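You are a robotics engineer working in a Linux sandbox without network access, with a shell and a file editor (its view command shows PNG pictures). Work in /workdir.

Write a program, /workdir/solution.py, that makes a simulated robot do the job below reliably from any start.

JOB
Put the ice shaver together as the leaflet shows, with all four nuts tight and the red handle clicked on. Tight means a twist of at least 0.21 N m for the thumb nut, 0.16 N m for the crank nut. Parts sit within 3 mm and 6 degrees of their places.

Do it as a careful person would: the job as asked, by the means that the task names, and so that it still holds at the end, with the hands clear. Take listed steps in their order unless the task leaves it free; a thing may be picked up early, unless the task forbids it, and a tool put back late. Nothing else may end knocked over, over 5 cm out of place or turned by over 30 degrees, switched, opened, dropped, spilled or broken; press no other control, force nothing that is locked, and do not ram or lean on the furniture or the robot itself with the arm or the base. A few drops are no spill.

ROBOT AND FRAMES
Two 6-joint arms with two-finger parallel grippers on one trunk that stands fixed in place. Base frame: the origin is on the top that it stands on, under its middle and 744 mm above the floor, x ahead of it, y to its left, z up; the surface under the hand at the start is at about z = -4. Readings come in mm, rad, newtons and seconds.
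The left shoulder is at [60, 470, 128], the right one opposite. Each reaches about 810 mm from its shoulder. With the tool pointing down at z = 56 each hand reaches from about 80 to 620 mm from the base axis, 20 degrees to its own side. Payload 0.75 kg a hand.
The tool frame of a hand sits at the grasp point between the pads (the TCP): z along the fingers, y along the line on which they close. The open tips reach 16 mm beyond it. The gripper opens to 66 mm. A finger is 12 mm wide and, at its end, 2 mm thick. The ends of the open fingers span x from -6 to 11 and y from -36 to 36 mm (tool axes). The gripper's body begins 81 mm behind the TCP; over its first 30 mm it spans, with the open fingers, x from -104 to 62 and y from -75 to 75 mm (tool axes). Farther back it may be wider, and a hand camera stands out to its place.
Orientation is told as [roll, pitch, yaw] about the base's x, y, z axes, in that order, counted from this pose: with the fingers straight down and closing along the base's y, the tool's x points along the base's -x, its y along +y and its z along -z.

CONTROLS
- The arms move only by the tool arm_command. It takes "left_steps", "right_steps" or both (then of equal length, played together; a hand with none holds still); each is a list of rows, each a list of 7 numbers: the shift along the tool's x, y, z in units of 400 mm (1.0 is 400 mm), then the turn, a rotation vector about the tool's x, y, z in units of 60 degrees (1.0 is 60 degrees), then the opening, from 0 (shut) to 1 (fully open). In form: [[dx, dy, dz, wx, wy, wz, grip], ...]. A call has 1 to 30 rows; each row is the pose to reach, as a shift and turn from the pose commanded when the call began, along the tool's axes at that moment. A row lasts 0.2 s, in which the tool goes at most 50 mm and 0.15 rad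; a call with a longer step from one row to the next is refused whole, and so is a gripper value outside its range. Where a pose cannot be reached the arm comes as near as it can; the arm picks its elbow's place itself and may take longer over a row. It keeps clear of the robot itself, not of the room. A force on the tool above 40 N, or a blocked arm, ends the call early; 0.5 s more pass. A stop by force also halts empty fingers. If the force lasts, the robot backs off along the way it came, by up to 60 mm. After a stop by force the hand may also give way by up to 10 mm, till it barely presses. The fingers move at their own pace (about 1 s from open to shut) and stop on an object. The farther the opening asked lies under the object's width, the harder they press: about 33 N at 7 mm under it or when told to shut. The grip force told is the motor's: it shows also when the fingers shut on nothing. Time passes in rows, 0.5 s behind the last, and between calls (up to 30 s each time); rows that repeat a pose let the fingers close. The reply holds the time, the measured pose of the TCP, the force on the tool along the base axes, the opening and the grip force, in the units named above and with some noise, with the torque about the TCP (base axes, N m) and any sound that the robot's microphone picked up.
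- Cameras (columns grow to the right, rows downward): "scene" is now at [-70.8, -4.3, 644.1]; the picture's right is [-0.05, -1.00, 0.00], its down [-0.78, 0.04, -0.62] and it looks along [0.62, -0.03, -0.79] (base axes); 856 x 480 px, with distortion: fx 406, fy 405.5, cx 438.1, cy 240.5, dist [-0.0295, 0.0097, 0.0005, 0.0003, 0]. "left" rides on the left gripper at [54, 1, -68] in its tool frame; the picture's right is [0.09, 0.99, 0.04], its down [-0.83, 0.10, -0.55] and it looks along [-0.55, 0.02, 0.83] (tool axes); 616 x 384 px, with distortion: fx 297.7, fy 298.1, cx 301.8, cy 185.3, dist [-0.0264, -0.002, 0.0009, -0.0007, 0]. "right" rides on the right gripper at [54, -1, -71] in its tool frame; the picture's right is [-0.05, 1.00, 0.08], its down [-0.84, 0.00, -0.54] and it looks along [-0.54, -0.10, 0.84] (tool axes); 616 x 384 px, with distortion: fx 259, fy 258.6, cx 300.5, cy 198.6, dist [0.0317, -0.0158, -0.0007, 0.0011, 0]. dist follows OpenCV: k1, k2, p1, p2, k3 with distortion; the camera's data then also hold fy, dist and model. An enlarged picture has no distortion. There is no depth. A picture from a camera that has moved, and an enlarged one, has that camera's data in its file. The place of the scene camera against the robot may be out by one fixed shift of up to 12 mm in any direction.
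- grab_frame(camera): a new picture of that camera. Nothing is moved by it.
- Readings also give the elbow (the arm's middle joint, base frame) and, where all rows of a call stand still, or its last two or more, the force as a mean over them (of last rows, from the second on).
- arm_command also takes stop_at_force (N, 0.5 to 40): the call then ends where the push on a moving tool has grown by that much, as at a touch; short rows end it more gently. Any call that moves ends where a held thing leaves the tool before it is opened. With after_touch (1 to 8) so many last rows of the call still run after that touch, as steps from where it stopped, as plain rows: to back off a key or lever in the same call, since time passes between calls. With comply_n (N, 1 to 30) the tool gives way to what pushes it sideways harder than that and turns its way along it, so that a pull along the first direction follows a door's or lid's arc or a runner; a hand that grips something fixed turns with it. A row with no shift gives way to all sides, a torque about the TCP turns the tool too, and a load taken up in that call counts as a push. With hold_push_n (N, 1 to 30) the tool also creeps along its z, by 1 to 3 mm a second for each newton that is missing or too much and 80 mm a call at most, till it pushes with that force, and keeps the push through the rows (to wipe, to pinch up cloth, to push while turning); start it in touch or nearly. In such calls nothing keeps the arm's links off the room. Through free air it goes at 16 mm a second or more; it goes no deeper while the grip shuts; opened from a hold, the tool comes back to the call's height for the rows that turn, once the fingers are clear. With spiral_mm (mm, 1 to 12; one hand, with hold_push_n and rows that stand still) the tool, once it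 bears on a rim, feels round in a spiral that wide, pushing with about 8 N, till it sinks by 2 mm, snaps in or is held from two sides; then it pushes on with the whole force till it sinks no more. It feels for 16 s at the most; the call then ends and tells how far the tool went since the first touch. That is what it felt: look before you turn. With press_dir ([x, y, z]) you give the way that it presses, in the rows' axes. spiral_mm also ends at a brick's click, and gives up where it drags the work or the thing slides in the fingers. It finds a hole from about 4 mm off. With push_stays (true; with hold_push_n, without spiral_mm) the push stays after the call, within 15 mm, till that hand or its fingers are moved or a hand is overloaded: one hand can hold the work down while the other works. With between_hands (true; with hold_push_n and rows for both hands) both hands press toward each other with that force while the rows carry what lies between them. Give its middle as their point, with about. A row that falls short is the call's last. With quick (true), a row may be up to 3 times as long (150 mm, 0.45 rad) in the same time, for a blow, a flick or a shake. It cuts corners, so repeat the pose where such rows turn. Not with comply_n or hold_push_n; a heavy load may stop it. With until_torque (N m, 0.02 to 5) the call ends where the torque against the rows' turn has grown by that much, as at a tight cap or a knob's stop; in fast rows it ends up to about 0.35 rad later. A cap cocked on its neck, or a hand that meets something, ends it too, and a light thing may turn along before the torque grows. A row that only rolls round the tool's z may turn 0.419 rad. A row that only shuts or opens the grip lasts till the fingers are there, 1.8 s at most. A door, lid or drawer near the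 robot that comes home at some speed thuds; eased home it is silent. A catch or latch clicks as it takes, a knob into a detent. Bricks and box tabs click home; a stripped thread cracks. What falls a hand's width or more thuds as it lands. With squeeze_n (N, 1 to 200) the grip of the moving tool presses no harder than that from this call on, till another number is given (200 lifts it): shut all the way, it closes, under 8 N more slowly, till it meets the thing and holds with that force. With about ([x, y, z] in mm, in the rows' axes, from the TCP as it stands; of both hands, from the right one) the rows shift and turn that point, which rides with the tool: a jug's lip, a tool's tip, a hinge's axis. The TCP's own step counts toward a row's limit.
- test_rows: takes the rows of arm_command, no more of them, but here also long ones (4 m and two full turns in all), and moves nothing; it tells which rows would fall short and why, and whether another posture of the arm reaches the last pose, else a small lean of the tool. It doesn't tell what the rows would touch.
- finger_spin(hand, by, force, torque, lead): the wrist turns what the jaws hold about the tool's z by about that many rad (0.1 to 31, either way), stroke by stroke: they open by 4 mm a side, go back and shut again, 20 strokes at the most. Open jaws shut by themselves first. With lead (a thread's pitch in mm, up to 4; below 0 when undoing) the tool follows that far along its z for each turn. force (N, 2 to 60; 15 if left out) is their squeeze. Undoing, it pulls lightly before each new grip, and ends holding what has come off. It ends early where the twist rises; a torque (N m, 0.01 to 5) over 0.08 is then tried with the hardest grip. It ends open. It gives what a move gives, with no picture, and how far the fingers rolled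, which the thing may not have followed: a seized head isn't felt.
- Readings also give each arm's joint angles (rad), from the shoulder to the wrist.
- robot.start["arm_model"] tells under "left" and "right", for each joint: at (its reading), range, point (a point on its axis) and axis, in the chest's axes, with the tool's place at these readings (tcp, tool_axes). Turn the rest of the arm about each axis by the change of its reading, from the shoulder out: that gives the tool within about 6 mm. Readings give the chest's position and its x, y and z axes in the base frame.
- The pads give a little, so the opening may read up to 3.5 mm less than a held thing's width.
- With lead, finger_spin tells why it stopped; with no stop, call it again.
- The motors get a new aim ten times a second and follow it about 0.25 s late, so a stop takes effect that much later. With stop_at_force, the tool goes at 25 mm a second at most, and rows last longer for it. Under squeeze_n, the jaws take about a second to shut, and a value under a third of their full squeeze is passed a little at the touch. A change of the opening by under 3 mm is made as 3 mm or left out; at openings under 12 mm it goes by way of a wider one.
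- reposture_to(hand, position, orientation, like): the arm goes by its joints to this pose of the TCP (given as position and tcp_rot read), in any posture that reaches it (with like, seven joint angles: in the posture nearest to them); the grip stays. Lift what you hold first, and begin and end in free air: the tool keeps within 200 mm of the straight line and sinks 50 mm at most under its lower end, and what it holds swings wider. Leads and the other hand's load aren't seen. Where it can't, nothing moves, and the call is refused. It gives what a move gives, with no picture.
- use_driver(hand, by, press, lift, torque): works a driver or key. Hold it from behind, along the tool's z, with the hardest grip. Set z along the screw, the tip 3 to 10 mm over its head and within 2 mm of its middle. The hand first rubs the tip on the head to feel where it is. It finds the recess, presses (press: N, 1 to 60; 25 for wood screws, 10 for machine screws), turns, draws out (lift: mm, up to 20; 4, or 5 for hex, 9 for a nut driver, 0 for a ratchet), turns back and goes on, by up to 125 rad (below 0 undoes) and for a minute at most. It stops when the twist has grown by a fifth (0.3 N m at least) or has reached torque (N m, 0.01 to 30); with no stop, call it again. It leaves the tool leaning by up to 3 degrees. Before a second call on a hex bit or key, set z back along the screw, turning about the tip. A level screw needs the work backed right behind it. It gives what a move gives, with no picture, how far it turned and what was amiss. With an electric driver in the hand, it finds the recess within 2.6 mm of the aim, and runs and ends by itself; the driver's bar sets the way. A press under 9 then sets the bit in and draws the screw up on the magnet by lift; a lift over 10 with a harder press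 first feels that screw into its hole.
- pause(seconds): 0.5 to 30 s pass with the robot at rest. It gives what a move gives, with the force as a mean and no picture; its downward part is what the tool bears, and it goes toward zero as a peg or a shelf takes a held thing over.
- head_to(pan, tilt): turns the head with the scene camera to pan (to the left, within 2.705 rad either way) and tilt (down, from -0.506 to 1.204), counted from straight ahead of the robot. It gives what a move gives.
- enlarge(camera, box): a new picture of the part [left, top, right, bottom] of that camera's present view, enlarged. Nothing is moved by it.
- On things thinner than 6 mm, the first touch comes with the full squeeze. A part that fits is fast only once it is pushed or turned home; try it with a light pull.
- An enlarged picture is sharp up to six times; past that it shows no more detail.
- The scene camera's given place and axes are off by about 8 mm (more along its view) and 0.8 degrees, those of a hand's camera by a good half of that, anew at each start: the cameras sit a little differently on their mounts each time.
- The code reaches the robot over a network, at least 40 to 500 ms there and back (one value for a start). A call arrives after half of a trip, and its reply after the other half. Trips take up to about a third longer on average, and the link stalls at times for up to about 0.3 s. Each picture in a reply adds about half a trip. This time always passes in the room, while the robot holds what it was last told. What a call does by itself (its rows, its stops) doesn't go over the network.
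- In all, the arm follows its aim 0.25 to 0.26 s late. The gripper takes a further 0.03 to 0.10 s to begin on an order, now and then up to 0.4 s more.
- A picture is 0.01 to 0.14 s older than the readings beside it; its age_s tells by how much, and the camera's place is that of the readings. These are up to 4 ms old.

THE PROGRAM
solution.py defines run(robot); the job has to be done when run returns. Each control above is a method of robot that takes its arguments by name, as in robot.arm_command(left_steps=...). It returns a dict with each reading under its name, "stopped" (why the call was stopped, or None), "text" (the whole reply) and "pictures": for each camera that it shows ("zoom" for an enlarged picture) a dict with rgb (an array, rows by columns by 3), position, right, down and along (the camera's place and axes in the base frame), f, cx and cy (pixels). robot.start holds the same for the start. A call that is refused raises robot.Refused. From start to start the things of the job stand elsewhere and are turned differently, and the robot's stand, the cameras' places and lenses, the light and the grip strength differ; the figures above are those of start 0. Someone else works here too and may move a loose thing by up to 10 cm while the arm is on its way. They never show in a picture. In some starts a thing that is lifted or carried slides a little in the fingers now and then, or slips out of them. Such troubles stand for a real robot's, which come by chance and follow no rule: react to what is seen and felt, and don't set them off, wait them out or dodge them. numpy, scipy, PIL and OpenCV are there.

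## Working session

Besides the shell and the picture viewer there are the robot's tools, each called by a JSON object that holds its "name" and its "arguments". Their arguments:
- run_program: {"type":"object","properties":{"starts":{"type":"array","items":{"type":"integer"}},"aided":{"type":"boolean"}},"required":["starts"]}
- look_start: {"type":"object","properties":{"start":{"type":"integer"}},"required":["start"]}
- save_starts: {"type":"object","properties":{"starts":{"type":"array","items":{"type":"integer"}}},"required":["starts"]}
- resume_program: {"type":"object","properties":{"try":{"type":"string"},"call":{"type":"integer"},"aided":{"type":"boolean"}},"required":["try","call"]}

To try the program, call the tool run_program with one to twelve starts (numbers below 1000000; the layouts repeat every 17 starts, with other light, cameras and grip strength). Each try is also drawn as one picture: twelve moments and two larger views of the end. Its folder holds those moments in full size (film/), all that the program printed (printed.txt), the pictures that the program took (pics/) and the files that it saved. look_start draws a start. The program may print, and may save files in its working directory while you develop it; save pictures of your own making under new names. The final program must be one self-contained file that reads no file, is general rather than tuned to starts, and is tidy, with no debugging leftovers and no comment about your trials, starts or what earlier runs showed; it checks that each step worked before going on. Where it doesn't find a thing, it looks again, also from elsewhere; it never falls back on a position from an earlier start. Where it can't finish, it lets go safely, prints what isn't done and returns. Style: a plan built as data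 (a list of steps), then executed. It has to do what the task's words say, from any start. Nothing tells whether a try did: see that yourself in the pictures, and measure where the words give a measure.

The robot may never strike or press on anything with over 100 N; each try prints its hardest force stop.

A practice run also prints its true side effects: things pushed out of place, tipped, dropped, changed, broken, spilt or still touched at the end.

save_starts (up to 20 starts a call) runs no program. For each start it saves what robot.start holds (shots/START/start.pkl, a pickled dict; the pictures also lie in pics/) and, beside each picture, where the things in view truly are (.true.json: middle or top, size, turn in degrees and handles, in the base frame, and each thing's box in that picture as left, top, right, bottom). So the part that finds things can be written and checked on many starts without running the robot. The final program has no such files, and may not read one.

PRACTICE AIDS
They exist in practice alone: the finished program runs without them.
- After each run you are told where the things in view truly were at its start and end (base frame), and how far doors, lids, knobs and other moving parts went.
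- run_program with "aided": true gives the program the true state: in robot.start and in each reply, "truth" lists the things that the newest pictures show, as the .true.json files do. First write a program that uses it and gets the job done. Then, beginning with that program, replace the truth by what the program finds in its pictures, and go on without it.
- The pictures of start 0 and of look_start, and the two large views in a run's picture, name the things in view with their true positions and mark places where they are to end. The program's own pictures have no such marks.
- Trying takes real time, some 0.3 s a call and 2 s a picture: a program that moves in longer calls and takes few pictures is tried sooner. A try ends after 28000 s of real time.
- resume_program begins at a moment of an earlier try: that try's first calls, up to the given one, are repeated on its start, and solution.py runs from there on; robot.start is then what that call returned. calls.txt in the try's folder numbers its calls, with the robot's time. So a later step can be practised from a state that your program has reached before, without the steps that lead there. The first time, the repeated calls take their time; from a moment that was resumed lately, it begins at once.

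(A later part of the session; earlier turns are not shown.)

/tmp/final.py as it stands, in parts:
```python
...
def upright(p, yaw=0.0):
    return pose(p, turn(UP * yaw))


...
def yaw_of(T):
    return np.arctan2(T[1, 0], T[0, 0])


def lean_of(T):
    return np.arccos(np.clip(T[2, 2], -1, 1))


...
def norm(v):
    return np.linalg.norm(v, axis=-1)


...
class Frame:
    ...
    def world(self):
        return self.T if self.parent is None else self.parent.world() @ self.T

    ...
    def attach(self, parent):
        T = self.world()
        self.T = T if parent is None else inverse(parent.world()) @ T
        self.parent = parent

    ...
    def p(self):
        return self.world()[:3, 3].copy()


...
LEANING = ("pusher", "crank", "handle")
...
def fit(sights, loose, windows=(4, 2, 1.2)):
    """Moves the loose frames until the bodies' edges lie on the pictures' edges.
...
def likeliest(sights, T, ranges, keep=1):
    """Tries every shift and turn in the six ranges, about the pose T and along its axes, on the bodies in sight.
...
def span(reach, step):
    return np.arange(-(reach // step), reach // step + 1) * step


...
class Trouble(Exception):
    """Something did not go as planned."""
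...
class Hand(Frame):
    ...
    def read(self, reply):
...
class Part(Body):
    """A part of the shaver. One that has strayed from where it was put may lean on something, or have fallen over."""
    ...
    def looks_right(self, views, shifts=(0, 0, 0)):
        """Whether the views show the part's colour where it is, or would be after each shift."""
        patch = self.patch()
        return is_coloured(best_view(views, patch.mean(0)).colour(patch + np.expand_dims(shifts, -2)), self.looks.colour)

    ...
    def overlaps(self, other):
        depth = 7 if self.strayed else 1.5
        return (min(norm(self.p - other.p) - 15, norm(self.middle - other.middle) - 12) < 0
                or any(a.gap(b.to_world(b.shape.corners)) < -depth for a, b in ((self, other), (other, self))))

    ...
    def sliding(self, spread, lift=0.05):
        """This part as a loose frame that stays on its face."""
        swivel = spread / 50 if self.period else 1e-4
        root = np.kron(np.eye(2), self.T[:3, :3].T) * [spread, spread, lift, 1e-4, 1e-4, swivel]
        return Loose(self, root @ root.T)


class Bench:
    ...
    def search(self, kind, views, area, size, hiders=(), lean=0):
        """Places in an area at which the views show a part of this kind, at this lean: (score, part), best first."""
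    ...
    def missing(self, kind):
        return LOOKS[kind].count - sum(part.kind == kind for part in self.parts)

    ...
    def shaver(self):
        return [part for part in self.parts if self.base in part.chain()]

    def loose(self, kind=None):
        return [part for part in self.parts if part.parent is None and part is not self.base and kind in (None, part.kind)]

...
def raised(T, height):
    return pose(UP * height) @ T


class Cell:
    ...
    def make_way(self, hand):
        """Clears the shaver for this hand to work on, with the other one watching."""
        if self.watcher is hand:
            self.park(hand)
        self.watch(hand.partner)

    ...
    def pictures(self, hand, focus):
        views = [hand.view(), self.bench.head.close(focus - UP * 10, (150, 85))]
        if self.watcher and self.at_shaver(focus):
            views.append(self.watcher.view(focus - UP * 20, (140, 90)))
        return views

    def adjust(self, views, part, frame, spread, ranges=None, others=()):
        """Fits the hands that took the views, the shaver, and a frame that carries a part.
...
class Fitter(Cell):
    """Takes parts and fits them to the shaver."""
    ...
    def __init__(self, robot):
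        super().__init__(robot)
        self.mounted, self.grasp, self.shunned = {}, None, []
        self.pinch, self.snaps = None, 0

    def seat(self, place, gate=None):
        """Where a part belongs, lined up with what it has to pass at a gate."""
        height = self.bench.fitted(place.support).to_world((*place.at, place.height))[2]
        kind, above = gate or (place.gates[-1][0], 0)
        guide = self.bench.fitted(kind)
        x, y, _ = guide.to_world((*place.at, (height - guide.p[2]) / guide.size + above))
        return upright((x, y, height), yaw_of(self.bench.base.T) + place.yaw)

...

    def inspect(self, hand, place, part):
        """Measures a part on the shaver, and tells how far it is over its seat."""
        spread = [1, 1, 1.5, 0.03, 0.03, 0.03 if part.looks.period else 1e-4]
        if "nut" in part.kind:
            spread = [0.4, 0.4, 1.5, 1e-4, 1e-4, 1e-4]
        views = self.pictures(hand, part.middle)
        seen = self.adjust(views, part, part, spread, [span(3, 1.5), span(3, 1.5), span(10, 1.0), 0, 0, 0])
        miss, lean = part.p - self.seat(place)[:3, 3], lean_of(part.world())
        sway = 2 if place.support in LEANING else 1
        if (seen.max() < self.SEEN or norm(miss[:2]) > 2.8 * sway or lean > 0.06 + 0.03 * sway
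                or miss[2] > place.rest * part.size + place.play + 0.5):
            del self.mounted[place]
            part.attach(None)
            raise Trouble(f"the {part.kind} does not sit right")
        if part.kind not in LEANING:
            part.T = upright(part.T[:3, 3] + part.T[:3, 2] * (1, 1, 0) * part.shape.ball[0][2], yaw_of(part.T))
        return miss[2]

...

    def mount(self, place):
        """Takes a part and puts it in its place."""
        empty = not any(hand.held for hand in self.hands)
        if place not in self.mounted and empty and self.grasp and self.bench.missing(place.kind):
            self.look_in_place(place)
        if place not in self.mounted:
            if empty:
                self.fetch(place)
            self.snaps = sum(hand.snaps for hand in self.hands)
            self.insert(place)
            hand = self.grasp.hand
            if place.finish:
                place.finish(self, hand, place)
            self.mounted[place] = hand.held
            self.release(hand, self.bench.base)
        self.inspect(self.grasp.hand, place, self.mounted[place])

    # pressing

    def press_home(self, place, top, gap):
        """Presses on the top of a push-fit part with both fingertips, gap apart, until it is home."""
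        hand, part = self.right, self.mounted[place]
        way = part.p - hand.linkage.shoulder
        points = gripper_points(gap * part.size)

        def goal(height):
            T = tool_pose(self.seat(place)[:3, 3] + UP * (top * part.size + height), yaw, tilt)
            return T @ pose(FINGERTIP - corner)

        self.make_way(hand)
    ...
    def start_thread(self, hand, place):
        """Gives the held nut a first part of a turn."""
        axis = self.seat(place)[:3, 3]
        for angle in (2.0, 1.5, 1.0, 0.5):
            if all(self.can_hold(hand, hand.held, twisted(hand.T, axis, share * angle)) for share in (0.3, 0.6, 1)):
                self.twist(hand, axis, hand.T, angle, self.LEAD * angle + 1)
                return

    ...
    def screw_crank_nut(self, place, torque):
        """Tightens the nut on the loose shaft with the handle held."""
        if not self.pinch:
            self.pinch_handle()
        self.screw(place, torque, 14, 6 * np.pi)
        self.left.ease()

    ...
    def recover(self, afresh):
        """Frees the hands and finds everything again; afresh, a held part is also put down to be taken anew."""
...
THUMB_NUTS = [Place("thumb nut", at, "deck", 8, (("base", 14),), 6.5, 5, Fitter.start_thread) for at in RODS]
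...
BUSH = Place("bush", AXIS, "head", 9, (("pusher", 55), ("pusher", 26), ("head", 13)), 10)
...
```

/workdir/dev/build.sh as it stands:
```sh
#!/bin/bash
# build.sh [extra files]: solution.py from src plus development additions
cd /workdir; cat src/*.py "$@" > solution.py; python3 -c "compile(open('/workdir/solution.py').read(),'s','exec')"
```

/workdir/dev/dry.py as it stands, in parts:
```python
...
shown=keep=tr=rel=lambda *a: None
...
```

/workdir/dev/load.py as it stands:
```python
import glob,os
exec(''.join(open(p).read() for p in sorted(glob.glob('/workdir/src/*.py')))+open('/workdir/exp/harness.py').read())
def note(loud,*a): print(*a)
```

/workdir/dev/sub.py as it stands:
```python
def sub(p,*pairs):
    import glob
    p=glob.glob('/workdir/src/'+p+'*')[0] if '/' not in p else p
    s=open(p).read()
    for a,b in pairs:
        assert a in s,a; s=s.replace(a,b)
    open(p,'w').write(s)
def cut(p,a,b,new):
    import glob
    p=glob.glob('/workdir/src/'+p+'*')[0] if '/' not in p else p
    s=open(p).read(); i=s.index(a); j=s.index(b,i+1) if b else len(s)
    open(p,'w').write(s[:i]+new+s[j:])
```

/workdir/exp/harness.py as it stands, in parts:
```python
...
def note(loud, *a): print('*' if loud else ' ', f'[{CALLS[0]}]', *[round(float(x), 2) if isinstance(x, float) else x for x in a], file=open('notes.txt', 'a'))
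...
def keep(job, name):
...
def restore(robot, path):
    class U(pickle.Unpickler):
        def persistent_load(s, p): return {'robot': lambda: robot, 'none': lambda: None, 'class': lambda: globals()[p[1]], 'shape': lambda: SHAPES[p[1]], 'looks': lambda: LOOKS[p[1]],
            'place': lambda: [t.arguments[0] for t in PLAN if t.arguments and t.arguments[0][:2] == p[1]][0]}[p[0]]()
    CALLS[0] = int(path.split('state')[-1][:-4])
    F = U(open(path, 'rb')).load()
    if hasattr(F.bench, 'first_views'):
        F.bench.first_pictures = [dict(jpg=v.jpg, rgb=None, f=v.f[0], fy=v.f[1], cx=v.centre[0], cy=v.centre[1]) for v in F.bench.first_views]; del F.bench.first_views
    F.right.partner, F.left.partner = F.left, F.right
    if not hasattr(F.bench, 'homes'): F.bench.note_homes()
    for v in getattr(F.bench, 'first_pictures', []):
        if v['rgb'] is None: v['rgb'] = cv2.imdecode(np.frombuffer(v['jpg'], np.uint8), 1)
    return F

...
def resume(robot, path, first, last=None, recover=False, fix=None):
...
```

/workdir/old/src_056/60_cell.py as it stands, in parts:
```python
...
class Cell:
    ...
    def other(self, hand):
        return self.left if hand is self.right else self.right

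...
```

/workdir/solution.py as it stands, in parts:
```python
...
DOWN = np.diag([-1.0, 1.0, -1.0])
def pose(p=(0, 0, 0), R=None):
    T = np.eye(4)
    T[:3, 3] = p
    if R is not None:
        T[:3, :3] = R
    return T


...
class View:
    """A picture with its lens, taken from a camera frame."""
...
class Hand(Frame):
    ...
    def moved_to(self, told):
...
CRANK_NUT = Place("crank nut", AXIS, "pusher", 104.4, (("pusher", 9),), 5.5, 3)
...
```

```bash
cd /workdir && cp solution.py old/solution_061.py && python3 - <<'EOF'
exec(open('/workdir/dev/sub.py').read())
sub('70',
("""        self.mounted, self.grasp, self.shunned = {}, None, []
""","""        self.mounted, self.fast, self.grasp, self.shunned = {}, set(), None, []
"""))
cut('70','    def inspect(self, hand, place, part):','    def mount(self, place):','''    def sits_right(self, place, part):
        miss, sway = part.p - self.seat(place)[:3, 3], 2 if place.support in LEANING else 1
        return (norm(miss[:2]) < 2.8 * sway and lean_of(part.world()) < 0.06 + 0.03 * sway
                and miss[2] < place.rest * part.size + place.play + 0.5)

    def inspect(self, hand, place, part):
        """Measures a part on the shaver, and tells how far it is over its seat."""
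        spread = [1, 1, 1.5, 0.03, 0.03, 0.03 if part.looks.period else 1e-4]
        if "nut" in part.kind:
            spread = [0.4, 0.4, 1.5, 1e-4, 1e-4, 1e-4]
        views = self.pictures(hand, part.middle)
        seen = self.adjust(views, part, part, spread, [span(3, 1.5), span(3, 1.5), span(10, 1.0), 0, 0, 0])
        height = part.p[2] - self.seat(place)[2, 3]
        note(False, "inspect", part.kind, seen, part.p - self.seat(place)[:3, 3], lean_of(part.world()) * 57.3)
        if seen.max() < self.SEEN or not self.sits_right(place, part):
            del self.mounted[place]
            part.attach(None)
            raise Trouble(f"the {part.kind} does not sit right")
        if part.kind not in LEANING:
            part.T = upright(part.T[:3, 3] + part.T[:3, 2] * (1, 1, 0) * part.shape.ball[0][2], yaw_of(part.T))
        return height

    def look_in_place(self, place):
        """Counts a part that went missing or came into doubt as fitted, if it is seen in its place."""
        self.make_way(self.right)
        bench, known = self.bench, self.bench.parts
        part = Part(place.kind, raised(self.seat(place), place.rest / 2), bench.size)
        views = self.pictures(self.right, part.middle)[1:]
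        twins = [other for other in bench.loose(place.kind) if other.overlaps(part)]
        bench.parts = [other for other in known if other not in twins] + [part]
        sights, ranges = self.sights(views, [part]), [span(3, 1.5), span(3, 1.5), span(5 + place.rest / 2, 1.0), 0, 0, 0]
        part.T = likeliest(sights, part.T, ranges)[0] @ part.T
        fit(sights, [part.sliding(1, 1.5)])
        note(True, "in place?", place.kind, len(twins), self.seen(views, part), part.looks_right(views), part.p - self.seat(place)[:3, 3])
        if self.seen(views, part).max() > bench.PLAIN and part.looks_right(views) and self.sits_right(place, part):
            part.attach(bench.base)
            self.mounted[place] = part
        else:
            bench.parts = known

''')
sub('70',
("""        if place not in self.mounted and empty and self.grasp and self.bench.missing(place.kind):
""","""        if place not in self.mounted and empty and self.grasp and (place in self.fast or self.bench.missing(place.kind)):
"""),
("""        self.inspect(self.grasp.hand, place, self.mounted[place])
""","""        self.inspect(self.grasp.hand, place, self.mounted[place])

    def to_fasten(self, place):
        \"\"\"The part that is about to be made fast. From now on it is not taken off while it is seen in its place.\"\"\"
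        if place not in self.mounted:
            self.mount(place)
        self.fast.add(place)
        return self.mounted[place]
"""),
("hand, part = self.right, self.mounted[place]","hand, part = self.right, self.to_fasten(place)"),
("""        axis = self.seat(place)[:3, 3]
        for angle in (2.0""","""        axis = self.seat(place)[:3, 3]
        self.fast.add(place)
        for angle in (2.0"""),
("""        \"\"\"Tightens the nut on the loose shaft with the handle held.\"\"\"
""","""        \"\"\"Tightens the nut on the loose shaft with the handle held.\"\"\"
        self.to_fasten(place)
"""))
sub('/workdir/exp/harness.py',("    F.right.partner, F.left.partner","    F.fast = getattr(F, 'fast', set())\n    F.right.partner, F.left.partner"))
EOF
python3 dev/final.py; grep -n "def best_view" -A6 src/30_vision.py; grep -n "def colour" -A10 src/30_vision.py; grep -n "^LOOKS" -A20 src/25_parts.py; timeout 300 python3 dev/dry.py 0 0 6; cat dev/tools.py | head -40
```

```text
unused local within_reach self
unused local find_camera self
unused local holds self
unused local work_down self
unused local twist self
undefined set()
2343 lines; long: []
215:def best_view(views, point):
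216-    return min(views, key=lambda view: (np.abs(view.project(point) - view.limits / 2) - view.limits / 2).max())
217-
218-
219-def scan(views, part, reach, grid, yaws):
220-    """The three likeliest places of a part, slid level by up to reach and turned by the yaws: (score, pose)."""
221-    start, centre = part.T, part.patch().mean(0)
137:    def colour(self, points):
138-        u = np.rint(self.project(points)).astype(int).clip(0, self.limits - 1)
139-        return np.median(self.smooth[u[..., 1], u[..., 0]], -2)
140-
141-
142-class Loose:
143-    """A frame that a fit may move, with what is believed of it beforehand."""
144-
145-    def __init__(self, frame, spread, mean=None):
146-        self.frame = frame
147-        self.mean = frame.T.copy() if mean is None else mean
99:LOOKS = {
100-    "base": Looks(1, "teal", (55, 15), 0, 120),
101-    "cup": Looks(1, None, (0, 0), TRAY, 0),
102-    "leg": Looks(3, "pale", (8, 80), TRAY, 0),
103-    "deck": Looks(1, "teal", (40, 8), TRAY, 120),
104-    "thumb nut": Looks(3, "yellow", (10, 15), TRAY, 0),
105-    "disc": Looks(1, "pale", (25, 3), TRAY, 0),
106-    "chamber": Looks(1, None, (0, 0), TRAY, 0),
107-    "pusher": Looks(1, "pale", (18, 13), TRAY + 3, 0),
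108-    "head": Looks(1, "teal", (20, 22), TRAY, 0),
109-    "bush": Looks(1, "yellow", (11, 23), TRAY, 0),
110-    "crank": Looks(1, "pale", (8, 20), TRAY + 7, 360),
111-    "crank nut": Looks(1, "black", (10, 15), TRAY, 0),
112-    "handle": Looks(1, "red", (8, 32), TRAY, 0),
113-}
114-
115-LEANING = ("pusher", "crank", "handle")
116-
117-# A standing part is taken with the fingertips at a height, this far off its axis, and tilted by no more than this.
118-Hold = namedtuple("Hold", "width height offset tilt")
119-HOLDS = {
6 cu:R10 le:L0 le:R10 le:L20 le:L0 le:R0 de:R40 tn:L0 tn:R10 s0/286 tn:L20 s0/286 tn:R0 s0/286 di:R0 ch:R0 pu:R10 he:R10 bu:R10 cr:R10 cn:L0 cn:R10 ha:R0 s0/286 458 31 (np.float64(3.5), 'tighten thumb nut 1 right <module>/dry') 0.09
import glob, pickle, time, sys
for f in sorted(glob.glob('/workdir/src/*.py')): exec(compile(open(f).read(), f, 'exec'))
np.set_printoptions(precision=2,suppress=True,linewidth=200)
def draw(view,traces,k=2):
    im=cv2.resize(view.rgb.clip(0,255).astype(np.uint8),None,fx=k,fy=k,interpolation=cv2.INTER_CUBIC)
    for (v,b),t in traces.items():
        if v is view:
            for u,m in zip(t.u,t.match):
                cv2.circle(im,tuple(np.rint(((u+.5)*k-.5)*8).astype(int).tolist()),8,(0,255,0) if m>.3 else (255,0,255),-1,cv2.LINE_AA,3)
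    return im
def save(name,ims,nc=2):
    if not isinstance(ims,list): ims=[ims]
    h=max(i.shape[0] for i in ims); w=max(i.shape[1] for i in ims); nc=min(nc,len(ims))
    W=np.zeros((h*((len(ims)+nc-1)//nc),w*nc,3),np.uint8)
    for j,i in enumerate(ims): W[j//nc*h:j//nc*h+i.shape[0],j%nc*w:j%nc*w+i.shape[1]]=i
    cv2.imwrite('/workdir/dev/'+name,W[...,::-1])
NAMES={'shaver base':'base','steel ice cup':'cup','shaver leg':'leg','shaver deck':'deck','grating disc':'disc','ice chamber':'chamber','spiked pusher':'pusher','chamber head':'head','brass bush':'bush','crank arm':'crank','thumb nut':'thumb nut','crank nut':'crank nut'}
def true_pose(t,s):
    k=NAMES[t['name']]; T=upright((*t['centre'][:2],t['foot_top_z'][0]),np.radians(t['yaw']))
    if k=='deck': T=T@pose((0,-18.5*s,0))
    if k=='crank': T=T@pose((-35.5*s,0,0))
    return k,T
def dims(traces,kinds,bodies):
    for k in kinds:
        sh=SHAPES[k]; nr=len(sh.rings); rows={}
        for (v,b),t in traces.items():
            if b.shape is not sh or not t.count: continue
            L=b.to_own(t.P); R=b.world()[:3,:3]
            pull=np.stack([((v.project(t.P+.05*e)-v.project(t.P))*t.n).sum(1) for e in R.T],1)/.05*b.size
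            for e in np.unique(t.edge):
                m=t.edge==e
                if e<nr: key=('ring',)+tuple(sh.rings[e][2:]); c=sh.rings[e][:2]
                elif e<nr+2*len(sh.walls): w=sh.walls[(e-nr)//2]; key=('wall',)+tuple(w[2:]); c=w[:2]
                elif e<nr+2*len(sh.walls)+len(sh.lines): l=sh.lines[e-nr-2*len(sh.walls)]; key=('line',)+tuple(np.r_[l].round(1).tolist()); c=None
                else: key=('dome',)+tuple(sh.domes[e-nr-2*len(sh.walls)-len(sh.lines)]); c=(0,0)
                out=unit((L[m]-[*c,0])*[1,1,0]) if c is not None else np.tile(np.cross(UP,unit(l[1]-l[0])),(m.sum(),1))
                a=(pull[m]*out).sum(1); z=pull[m][:,2]
                if key[0]=='wall': f=(L[m][:,2]-w[3])/(w[5]-w[3]); a,z=a*(1-f),a*f
                rows.setdefault(key,[]).append(np.c_[a,z,t.found[m],t.match[m]])
        for key,r in rows.items():
```

```bash
cd /workdir && python3 - <<'EOF'
exec(open('/workdir/dev/sub.py').read())
sub('70',
("""        note(True, "in place?", place.kind, len(twins), self.seen(views, part), part.looks_right(views), part.p - self.seat(place)[:3, 3])
        if self.seen(views, part).max() > bench.PLAIN and part.looks_right(views) and self.sits_right(place, part):
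""","""        coloured = any(part.looks_right([view]) for view in views)
        note(True, "in place?", place.kind, len(twins), self.seen(views, part), [part.looks_right([v]) for v in views], part.p - self.seat(place)[:3, 3])
        if coloured and self.seen(views, part).max() > bench.PLAIN and self.sits_right(place, part):
"""))
EOF
cat > exp/r.py <<'EOF'
class End(BaseException): pass
def run(robot):
    count, _inspect = [0], Fitter.inspect
    def doubt(F, place):
        part = F.mounted.pop(place); part.attach(None); part.T[:3, 3] += (4, 4, 0); F.fast.add(place)
    def inspect(F, hand, place, part):
        count[0] += 1
        if count[0] == 3:
            doubt(F, place); raise Trouble('forced doubt')
        if count[0] == 8: raise End(F)
        return _inspect(F, hand, place, part)
    def fetch(F, place): raise Trouble('WOULD FETCH')
    Fitter.inspect, Fitter.fetch = inspect, fetch
    try: resume(robot, '056_start107/state1466.pkl', 'tighten the crank')
    except End as end:
        F = end.args[0]
        for place in (*THUMB_NUTS, BUSH):
            part = F.mounted[place]; T = part.T.copy()
            try:
                doubt(F, place); F.recover(False); F.to_fasten(place); note(True, 'back', place.kind, len(F.bench.parts), len(F.bench.loose()))
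            except Exception:
                note(True, 'FAILED', traceback.format_exc()[-100:])
                F.bench.parts = F.bench.shaver() + [part]; part.parent, part.T = F.bench.base, T; F.mounted[place] = part
EOF
python3 dev/final.py | tail -2; dev/build.sh exp/harness.py exp/r.py
```

```text
undefined set()
2344 lines; long: []
```

{"name": "resume_program", "arguments": {"try": "056_start107", "call": 1466, "aided": true}}

```text
start 107: the program ran to its end; ended at 2674 s after 200 calls; force stops 0; side effects: none; picture: runs/062_start107/film.png
truly, at the start (base frame, mm): shaver base middle [319.0, -98.0, 52.0], turned -99.0 degrees; steel ice cup middle [297.0, 83.0, 29.0], turned 44.0 degrees; shaver leg middle [459.0, 253.0, 42.0], turned 73.0 degrees; shaver leg middle [410.0, 271.0, 42.0], turned 41.0 degrees; shaver leg middle [359.0, 287.0, 42.0], turned -125.0 degrees; shaver deck middle [415.0, 142.0, 17.0], turned -92.0 degrees; grating disc middle [386.0, -311.0, 12.0], turned 160.0 degrees; ice chamber middle [366.0, -380.0, 34.0], turned 95.0 degrees; spiked pusher middle [371.0, -455.0, 61.0], turned -134.0 degrees; chamber head middle [303.0, -403.0, 15.0], turned 174.0 degrees; brass bush middle [315.0, -289.0, 15.0], turned 32.0 degrees; crank arm middle [251.0, -305.0, 24.0], turned -97.0 degrees; thumb nut middle [302.0, 272.0, 11.0], turned 42.0 degrees; thumb nut middle [319.0, 237.0, 11.0], turned 131.0 degrees; thumb nut middle [319.0, 170.0, 11.0], turned -129.0 degrees; crank nut middle [238.0, -411.0, 11.0], turned -25.0 degrees
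truly, at the end (base frame, mm): shaver base middle [319.0, -98.0, 52.0], turned -99.0 degrees; steel ice cup middle [319.0, -97.0, 37.0], turned 15.0 degrees; shaver leg middle [275.0, -152.0, 50.0], turned -15.0 degrees; shaver leg middle [294.0, -32.0, 50.0], turned 9.0 degrees; shaver leg middle [389.0, -109.0, 50.0], turned 130.0 degrees; shaver deck middle [337.0, -101.0, 100.0], turned -99.0 degrees; grating disc middle [320.0, -98.0, 103.0], turned 174.0 degrees; ice chamber middle [319.0, -99.0, 128.0], turned 106.0 degrees; spiked pusher middle [318.0, -98.0, 157.0], turned -73.0 degrees; chamber head middle [318.0, -98.0, 161.0], turned -144.0 degrees; brass bush middle [319.0, -98.0, 170.0], turned 43.0 degrees; crank arm middle [293.0, -75.0, 195.0], turned 138.0 degrees; thumb nut middle [275.0, -153.0, 102.0], turned 157.0 degrees; thumb nut middle [294.0, -33.0, 102.0], turned -62.0 degrees; thumb nut middle [388.0, -109.0, 102.0], turned 55.0 degrees; crank nut middle [318.0, -97.0, 212.0], turned 129.0 degrees
tighten the crank nut: forced doubt
```

```bash
cd /workdir; grep -v "search\|  fit\|localise" runs/062_start107/notes.txt | cut -c1-200
```

```text
  [1466] stroke [  0.   200.05 -86.43]
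  [1472] inspect crank nut [0.53 0.48 0.  ] [-0.97  1.15  4.19] 0.13
  [1479] inspect crank nut [0.45 0.48 0.  ] [-0.73  0.87  3.96] 0.14
  [1489] === STATE trouble t 2259.7 cpu 6 MB 163
* [1489] TROUBLE tighten the crank nut 'forced doubt') ['screw_crank_nut', 'screw', 'inspect'] None
  [1510] shaver [0.68, 0.67, 0.68] [ 0.22  0.01 -0.03 -0.01  0.14 -0.27]
  [1511] tray [0.7  0.7  0.47 0.4  0.31] [ 0.09  0.07 -0.01 -0.    0.   -0.03]
  [1511] tray [0.74 0.74 0.39 0.31 0.33] [-0.36 -0.18 -0.   -0.    0.   -0.06]
* [1511] gone crank nut 0.05 [313.93 -78.8  211.86]
* [1518] in place? crank nut 0 [0.55 0.45] [True, True] [-2.9   0.71  4.06]
  [1521] inspect crank nut [0.   0.54 0.48] [-2.86  0.73  3.76] 0.0
  [1529] crank [0.52 0.45] 139.44 3.7 [('nk arm', 294.0, -74.0, 137.0, 4, [178.0, 211.0])]
  [1532] crank [0.47 0.46] 139.22 3.63 [('nk arm', 294.0, -74.0, 137.0, 4, [178.0, 211.0])]
  [1533] at handle [ 2.18 -0.33  1.  ]
  [1534] at handle [ 0.92  0.97 -2.25]
  [1536] pinched 49.14 25.0
  [1536] stroke [  0.   200.02 -86.46]
  [1541] inspect crank nut [0.55 0.52 0.  ] [-2.96  0.31  3.57] 0.02
  [1548] inspect crank nut [0.45 0.51 0.  ] [-2.35 -0.02  3.  ] 0.02
  [1558] inspect crank nut [0.4 0.5 0. ] [-2.09  0.24  2.4 ] 0.02
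  [1586] shaver [0.68, 0.68, 0.68] [-0.16 -0.36 -0.03 -0.01 -0.01  0.33]
  [1587] tray [0.7  0.7  0.4  0.47 0.33] [ 0.05 -0.12 -0.01 -0.    0.   -0.  ]
  [1587] tray [0.74 0.74 0.39 0.31 0.33] [ 0.1   0.05 -0.   -0.    0.   -0.03]
* [1587] gone thumb nut 0.0 [379.84 -96.77 100.53]
* [1594] in place? thumb nut 0 [0.   0.56] [False, True] [ 1.11  0.39 -0.61]
  [1597] inspect thumb nut [0.   0.   0.56] [ 0.46  0.1  -0.39] 0.0
* [1597] back thumb nut 17 0
  [1610] shaver [0.66, 0.66, 0.66] [-0.07 -0.32 -0.04 -0.    0.    0.33]
  [1611] tray [0.7  0.7  0.4  0.33 0.33] [-0.25  0.11 -0.01 -0.    0.    0.08]
  [1611] tray [0.74 0.74 0.38 0.32 0.33] [ 0.   -0.06 -0.   -0.    0.    0.03]
* [1611] gone thumb nut 0.32 [282.2  -23.71 100.63]
* [1618] in place? thumb nut 0 [0.6  0.52] [True, True] [ 0.77  0.45 -0.06]
  [1621] inspect thumb nut [0.   0.6  0.51] [ 0.14  0.42 -0.01] 0.0
* [1621] back thumb nut 17 0
  [1634] shaver [0.66, 0.66, 0.66] [-0.02 -0.12 -0.03 -0.   -0.    0.21]
  [1635] tray [0.7  0.7  0.4  0.46 0.33] [ 0.19 -0.04 -0.01 -0.    0.   -0.07]
  [1635] tray [0.74 0.74 0.38 0.32 0.33] [-0.03  0.03 -0.   -0.    0.   -0.02]
* [1635] gone thumb nut 0.35 [ 264.88 -144.36  100.47]
* [1642] in place? thumb nut 0 [0.61 0.44] [True, True] [-0.41  0.6   0.46]
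  [1645] inspect thumb nut [0.   0.6  0.56] [-0.16  0.43  0.16] 0.0
* [1645] back thumb nut 17 0
  [1658] shaver [0.69, 0.69, 0.69] [-0.09 -0.09 -0.02 -0.   -0.    0.2 ]
  [1659] tray [0.7  0.7  0.4  0.46 0.33] [-0.13  0.02 -0.01 -0.    0.    0.01]
  [1659] tray [0.74 0.74 0.38 0.31 0.33] [-0.    0.02 -0.   -0.    0.   -0.01]
* [1659] gone bush 0.06 [314.66 -87.32 165.14]
* [1659] found bush 21.16 [299.24 176.3   16.42] 62 {62: 21.16}
* [1666] in place? bush 0 [0.57 0.42] [False, False] [-1.6   0.72 -0.11]
* [1666] FAILED WOULD FETCH')
                         ^^^^^^^^^^^^^^^^^^^^^^^^^^^^
<run_path>.Trouble: WOULD FETCH
```

```bash
cd /workdir && python3 - <<'EOF'
import glob,re,numpy as np
for d in sorted(glob.glob('runs/056_*')):
    out=[]
    for k in ('crank nut','thumb nut','bush'):
        R=[]
        for l in open(d+'/notes.txt'):
            m=re.search(r'inspect '+k+r' \[(.*?)\] \[(.*?)\]',l)
            if m: s=np.array(m[1].split(),float); x=np.array(m[2].split(),float); R.append((s.max(),np.hypot(*x[:2])))
        if R: R=np.array(R); out.append(f'{k}: seen>={R[:,0].min():.2f} miss<={R[:,1].max():.1f} last {R[-1,0]:.2f}/{R[-1,1]:.1f}')
    print(d[-3:],' | '.join(out))
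EOF
```

```text
104 crank nut: seen>=0.44 miss<=1.9 last 0.53/1.5 | thumb nut: seen>=0.56 miss<=0.7 last 0.66/0.4 | bush: seen>=0.66 miss<=0.7 last 0.69/0.7
105 crank nut: seen>=0.46 miss<=2.7 last 0.55/1.3 | thumb nut: seen>=0.51 miss<=0.7 last 0.60/0.3 | bush: seen>=0.68 miss<=0.9 last 0.74/0.8
107 crank nut: seen>=0.44 miss<=1.5 last 0.44/0.8 | thumb nut: seen>=0.56 miss<=0.6 last 0.67/0.2 | bush: seen>=0.66 miss<=0.6 last 0.73/0.5
108 crank nut: seen>=0.47 miss<=2.5 last 0.47/2.5 | thumb nut: seen>=0.58 miss<=0.5 last 0.64/0.2 | bush: seen>=0.65 miss<=0.6 last 0.73/0.3
109 crank nut: seen>=0.49 miss<=2.3 last 0.54/1.4 | thumb nut: seen>=0.54 miss<=0.6 last 0.59/0.3 | bush: seen>=0.68 miss<=0.7 last 0.74/0.1
111 crank nut: seen>=0.47 miss<=1.0 last 0.59/0.8 | thumb nut: seen>=0.56 miss<=0.9 last 0.60/0.2 | bush: seen>=0.69 miss<=1.6 last 0.71/1.6
112 crank nut: seen>=0.51 miss<=1.2 last 0.54/0.8 | thumb nut: seen>=0.58 miss<=2.5 last 0.65/0.4 | bush: seen>=0.64 miss<=1.0 last 0.70/1.0
113 crank nut: seen>=0.45 miss<=1.9 last 0.49/0.6 | thumb nut: seen>=0.55 miss<=0.8 last 0.62/0.4 | bush: seen>=0.68 miss<=0.9 last 0.73/0.4
114 crank nut: seen>=0.42 miss<=2.8 last 0.44/2.8 | thumb nut: seen>=0.55 miss<=0.8 last 0.60/0.4 | bush: seen>=0.68 miss<=0.7 last 0.73/0.7
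115 crank nut: seen>=0.39 miss<=2.4 last 0.39/2.4 | thumb nut: seen>=0.54 miss<=0.7 last 0.62/0.2 | bush: seen>=0.67 miss<=0.7 last 0.71/0.1
118 
rt2 crank nut: seen>=0.44 miss<=1.0 last 0.56/0.2 | thumb nut: seen>=0.55 miss<=0.5 last 0.66/0.4 | bush: seen>=0.66 miss<=1.0 last 0.71/0.6
```

```bash
cd /workdir && python3 - <<'EOF'
exec(open('/workdir/dev/sub.py').read())
sub('70',
("""        twins = [other for other in bench.loose(place.kind) if other.overlaps(part)]
""","""        twins = [other for other in bench.loose(place.kind)
                 if other.overlaps(part) or (other.strayed and not bench.missing(place.kind))]
"""),
("""        sights, ranges = self.sights(views, [part]), [span(3, 1.5), span(3, 1.5), span(5 + place.rest / 2, 1.0), 0, 0, 0]
        part.T = likeliest(sights, part.T, ranges)[0] @ part.T
""","""        sights, aside = self.sights(views, [part]), span(4.5 if place.support in LEANING else 3, 1.5)
        part.T = likeliest(sights, part.T, [aside, aside, span(5 + place.rest / 2, 1.0), 0, 0, 0])[0] @ part.T
"""),
("coloured = any(part.looks_right([view]) for view in views)","likely = place in self.fast or any(part.looks_right([view]) for view in views)"),
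("if coloured and self.seen","if likely and self.seen"))
EOF
python3 dev/final.py /workdir/solution.py | tail -2; rm -rf old/src_063; cp -r src old/src_063; grep -n "def look_in_place" -A48 solution.py; cat > /tmp/t.py <<'EOF'
import sys; sys.argv=['x']
exec(open('/workdir/dev/tools.py').read()); exec(open('/workdir/exp/harness.py').read())
import json
note=lambda loud,*a: print(*a)
from PIL import Image
def pic(n):
    d=json.load(open(f'/workdir/runs/062_start107/pics/{n}.json')); d['rgb']=np.array(Image.open(f'/workdir/runs/062_start107/pics/{n}.png').convert('RGB')); return d
F=restore(None,'/workdir/runs/062_start107/state1489.pkl')
import os
print(sorted((f for f in os.listdir('/workdir/runs/062_start107/pics') if f.endswith('png')),key=lambda f:int(f.split('_')[0]))[:32])
EOF
python3 /tmp/t.py
```

```text
undefined set()
2345 lines; long: []
1940:    def look_in_place(self, place):
1941-        """Counts a part that went missing or came into doubt as fitted, if it is seen in its place."""
1942-        self.make_way(self.right)
1943-        bench, known = self.bench, self.bench.parts
1944-        part = Part(place.kind, raised(self.seat(place), place.rest / 2), bench.size)
1945-        views = self.pictures(self.right, part.middle)[1:]
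1946-        twins = [other for other in bench.loose(place.kind)
1947-                 if other.overlaps(part) or (other.strayed and not bench.missing(place.kind))]
1948-        bench.parts = [other for other in known if other not in twins] + [part]
1949-        sights, aside = self.sights(views, [part]), span(4.5 if place.support in LEANING else 3, 1.5)
1950-        part.T = likeliest(sights, part.T, [aside, aside, span(5 + place.rest / 2, 1.0), 0, 0, 0])[0] @ part.T
1951-        fit(sights, [part.sliding(1, 1.5)])
1952-        likely = place in self.fast or any(part.looks_right([view]) for view in views)
1953-        if likely and self.seen(views, part).max() > bench.PLAIN and self.sits_right(place, part):
1954-            part.attach(bench.base)
1955-            self.mounted[place] = part
1956-        else:
1957-            bench.parts = known
1958-
1959-    def mount(self, place):
1960-        """Takes a part and puts it in its place."""
1961-        empty = not any(hand.held for hand in self.hands)
1962-        if place not in self.mounted and empty and self.grasp and (place in self.fast or self.bench.missing(place.kind)):
1963-            self.look_in_place(place)
1964-        if place not in self.mounted:
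1965-            if empty:
1966-                self.fetch(place)
1967-            self.snaps = sum(hand.snaps for hand in self.hands)
1968-            self.insert(place)
1969-            hand = self.grasp.hand
1970-            if place.finish:
1971-                place.finish(self, hand, place)
1972-            self.mounted[place] = hand.held
1973-            self.release(hand, self.bench.base)
1974-        self.inspect(self.grasp.hand, place, self.mounted[place])
1975-
1976-    def to_fasten(self, place):
1977-        """The part that is about to be made fast. From now on it is not taken off while it is seen in its place."""
1978-        if place not in self.mounted:
1979-            self.mount(place)
1980-        self.fast.add(place)
1981-        return self.mounted[place]
1982-
1983-    # pressing
1984-
1985-    def press_home(self, place, top, gap):
1986-        """Presses on the top of a push-fit part with both fingertips, gap apart, until it is home."""
1987-        hand, part = self.right, self.to_fasten(place)
1988-        way = part.p - hand.linkage.shoulder
['1538_right.png', '1539_zoom.png', '1540_zoom.png', '1545_right.png', '1546_zoom.png', '1547_zoom.png', '1571_zoom.png', '1572_zoom.png', '1573_zoom.png', '1574_zoom.png', '1575_zoom.png', '1576_zoom.png', '1577_zoom.png', '1578_zoom.png', '1579_zoom.png', '1580_scene.png', '1584_left.png', '1585_right.png', '1586_zoom.png', '1587_zoom.png', '1588_right.png', '1589_zoom.png', '1590_zoom.png', '1596_left.png', '1597_left.png', '1598_zoom.png', '1600_left.png', '1601_zoom.png', '1608_right.png', '1609_zoom.png', '1610_zoom.png', '1615_right.png']
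```

```bash
cd /workdir && sed -i '/^import os/,$d' /tmp/t.py && cat >> /tmp/t.py <<'EOF'
v=View(pic('1586_zoom'),F.bench.head)
F.make_way=lambda h: None; F.pictures=lambda h,f: [None,v]
for h in F.hands: h.moved_to(pose(h.linkage.shoulder+(240,0,140),DOWN))
print(len(F.bench.parts),[p.kind for p in F.bench.loose()],CRANK_NUT in F.mounted, CRANK_NUT in F.fast)
F.look_in_place(CRANK_NUT)
print(len(F.bench.parts),[p.kind for p in F.bench.loose()],CRANK_NUT in F.mounted)
EOF
python3 /tmp/t.py; timeout 300 python3 dev/dry.py 3 8 9; grep -c "note(\|shown(\|keep(\|traceback" solution.py; tail -32 solution.py
```

```text
17 ['crank nut'] False True
in place? crank nut 1 [0.57] [True] [-5.42  0.38  6.68]
17 [] True
9 458 31 (np.float64(3.5), 'tighten thumb nut 1 right <module>/dry') 0.05
0
    Step("put the crank onto the shaft", Fitter.mount, (CRANK,)),
    Step("put the crank nut onto the shaft", Fitter.mount, (CRANK_NUT,)),
    Step("put the handle onto the crank", Fitter.mount, (HANDLE,)),
    Step("click the handle on", Fitter.click_handle, ()),
    Step("tighten the crank nut", Fitter.screw_crank_nut, (CRANK_NUT, CRANK_TWIST)),
    Step("leave the crank pointing the right way", Fitter.point_crank, (CRANK,)),
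    Step("take the hands clear and look the shaver over", Fitter.stand_back, ()),
]


def attempt(fitter, step):
    """Carries out a step, looking again after each setback. Tells whether it got done."""
    for setbacks in range(TRIES):
        try:
            if setbacks:
                fitter.recover(afresh=setbacks % 2 == 0)
            step.action(fitter, *step.arguments)
            return True
        except Exception as trouble:
            print(f"{step.name}: {trouble}")
    return False


def run(robot):
    fitter, steps = Fitter(robot), list(PLAN)
    while steps and attempt(fitter, steps[0]):
        steps.pop(0)
    if steps:
        attempt(fitter, Step("let go safely", Fitter.recover, (True,)))
        print("Not done:", "; ".join(step.name for step in steps))
    else:
        print("The ice shaver is put together.")
```

```bash
cd /workdir && python3 dev/final.py /tmp/final.py | tail -1 && cmp /tmp/final.py solution.py && echo same; ls -d runs/06[2-9]*
```

```text
2345 lines; long: []
same
runs/062_start107
```

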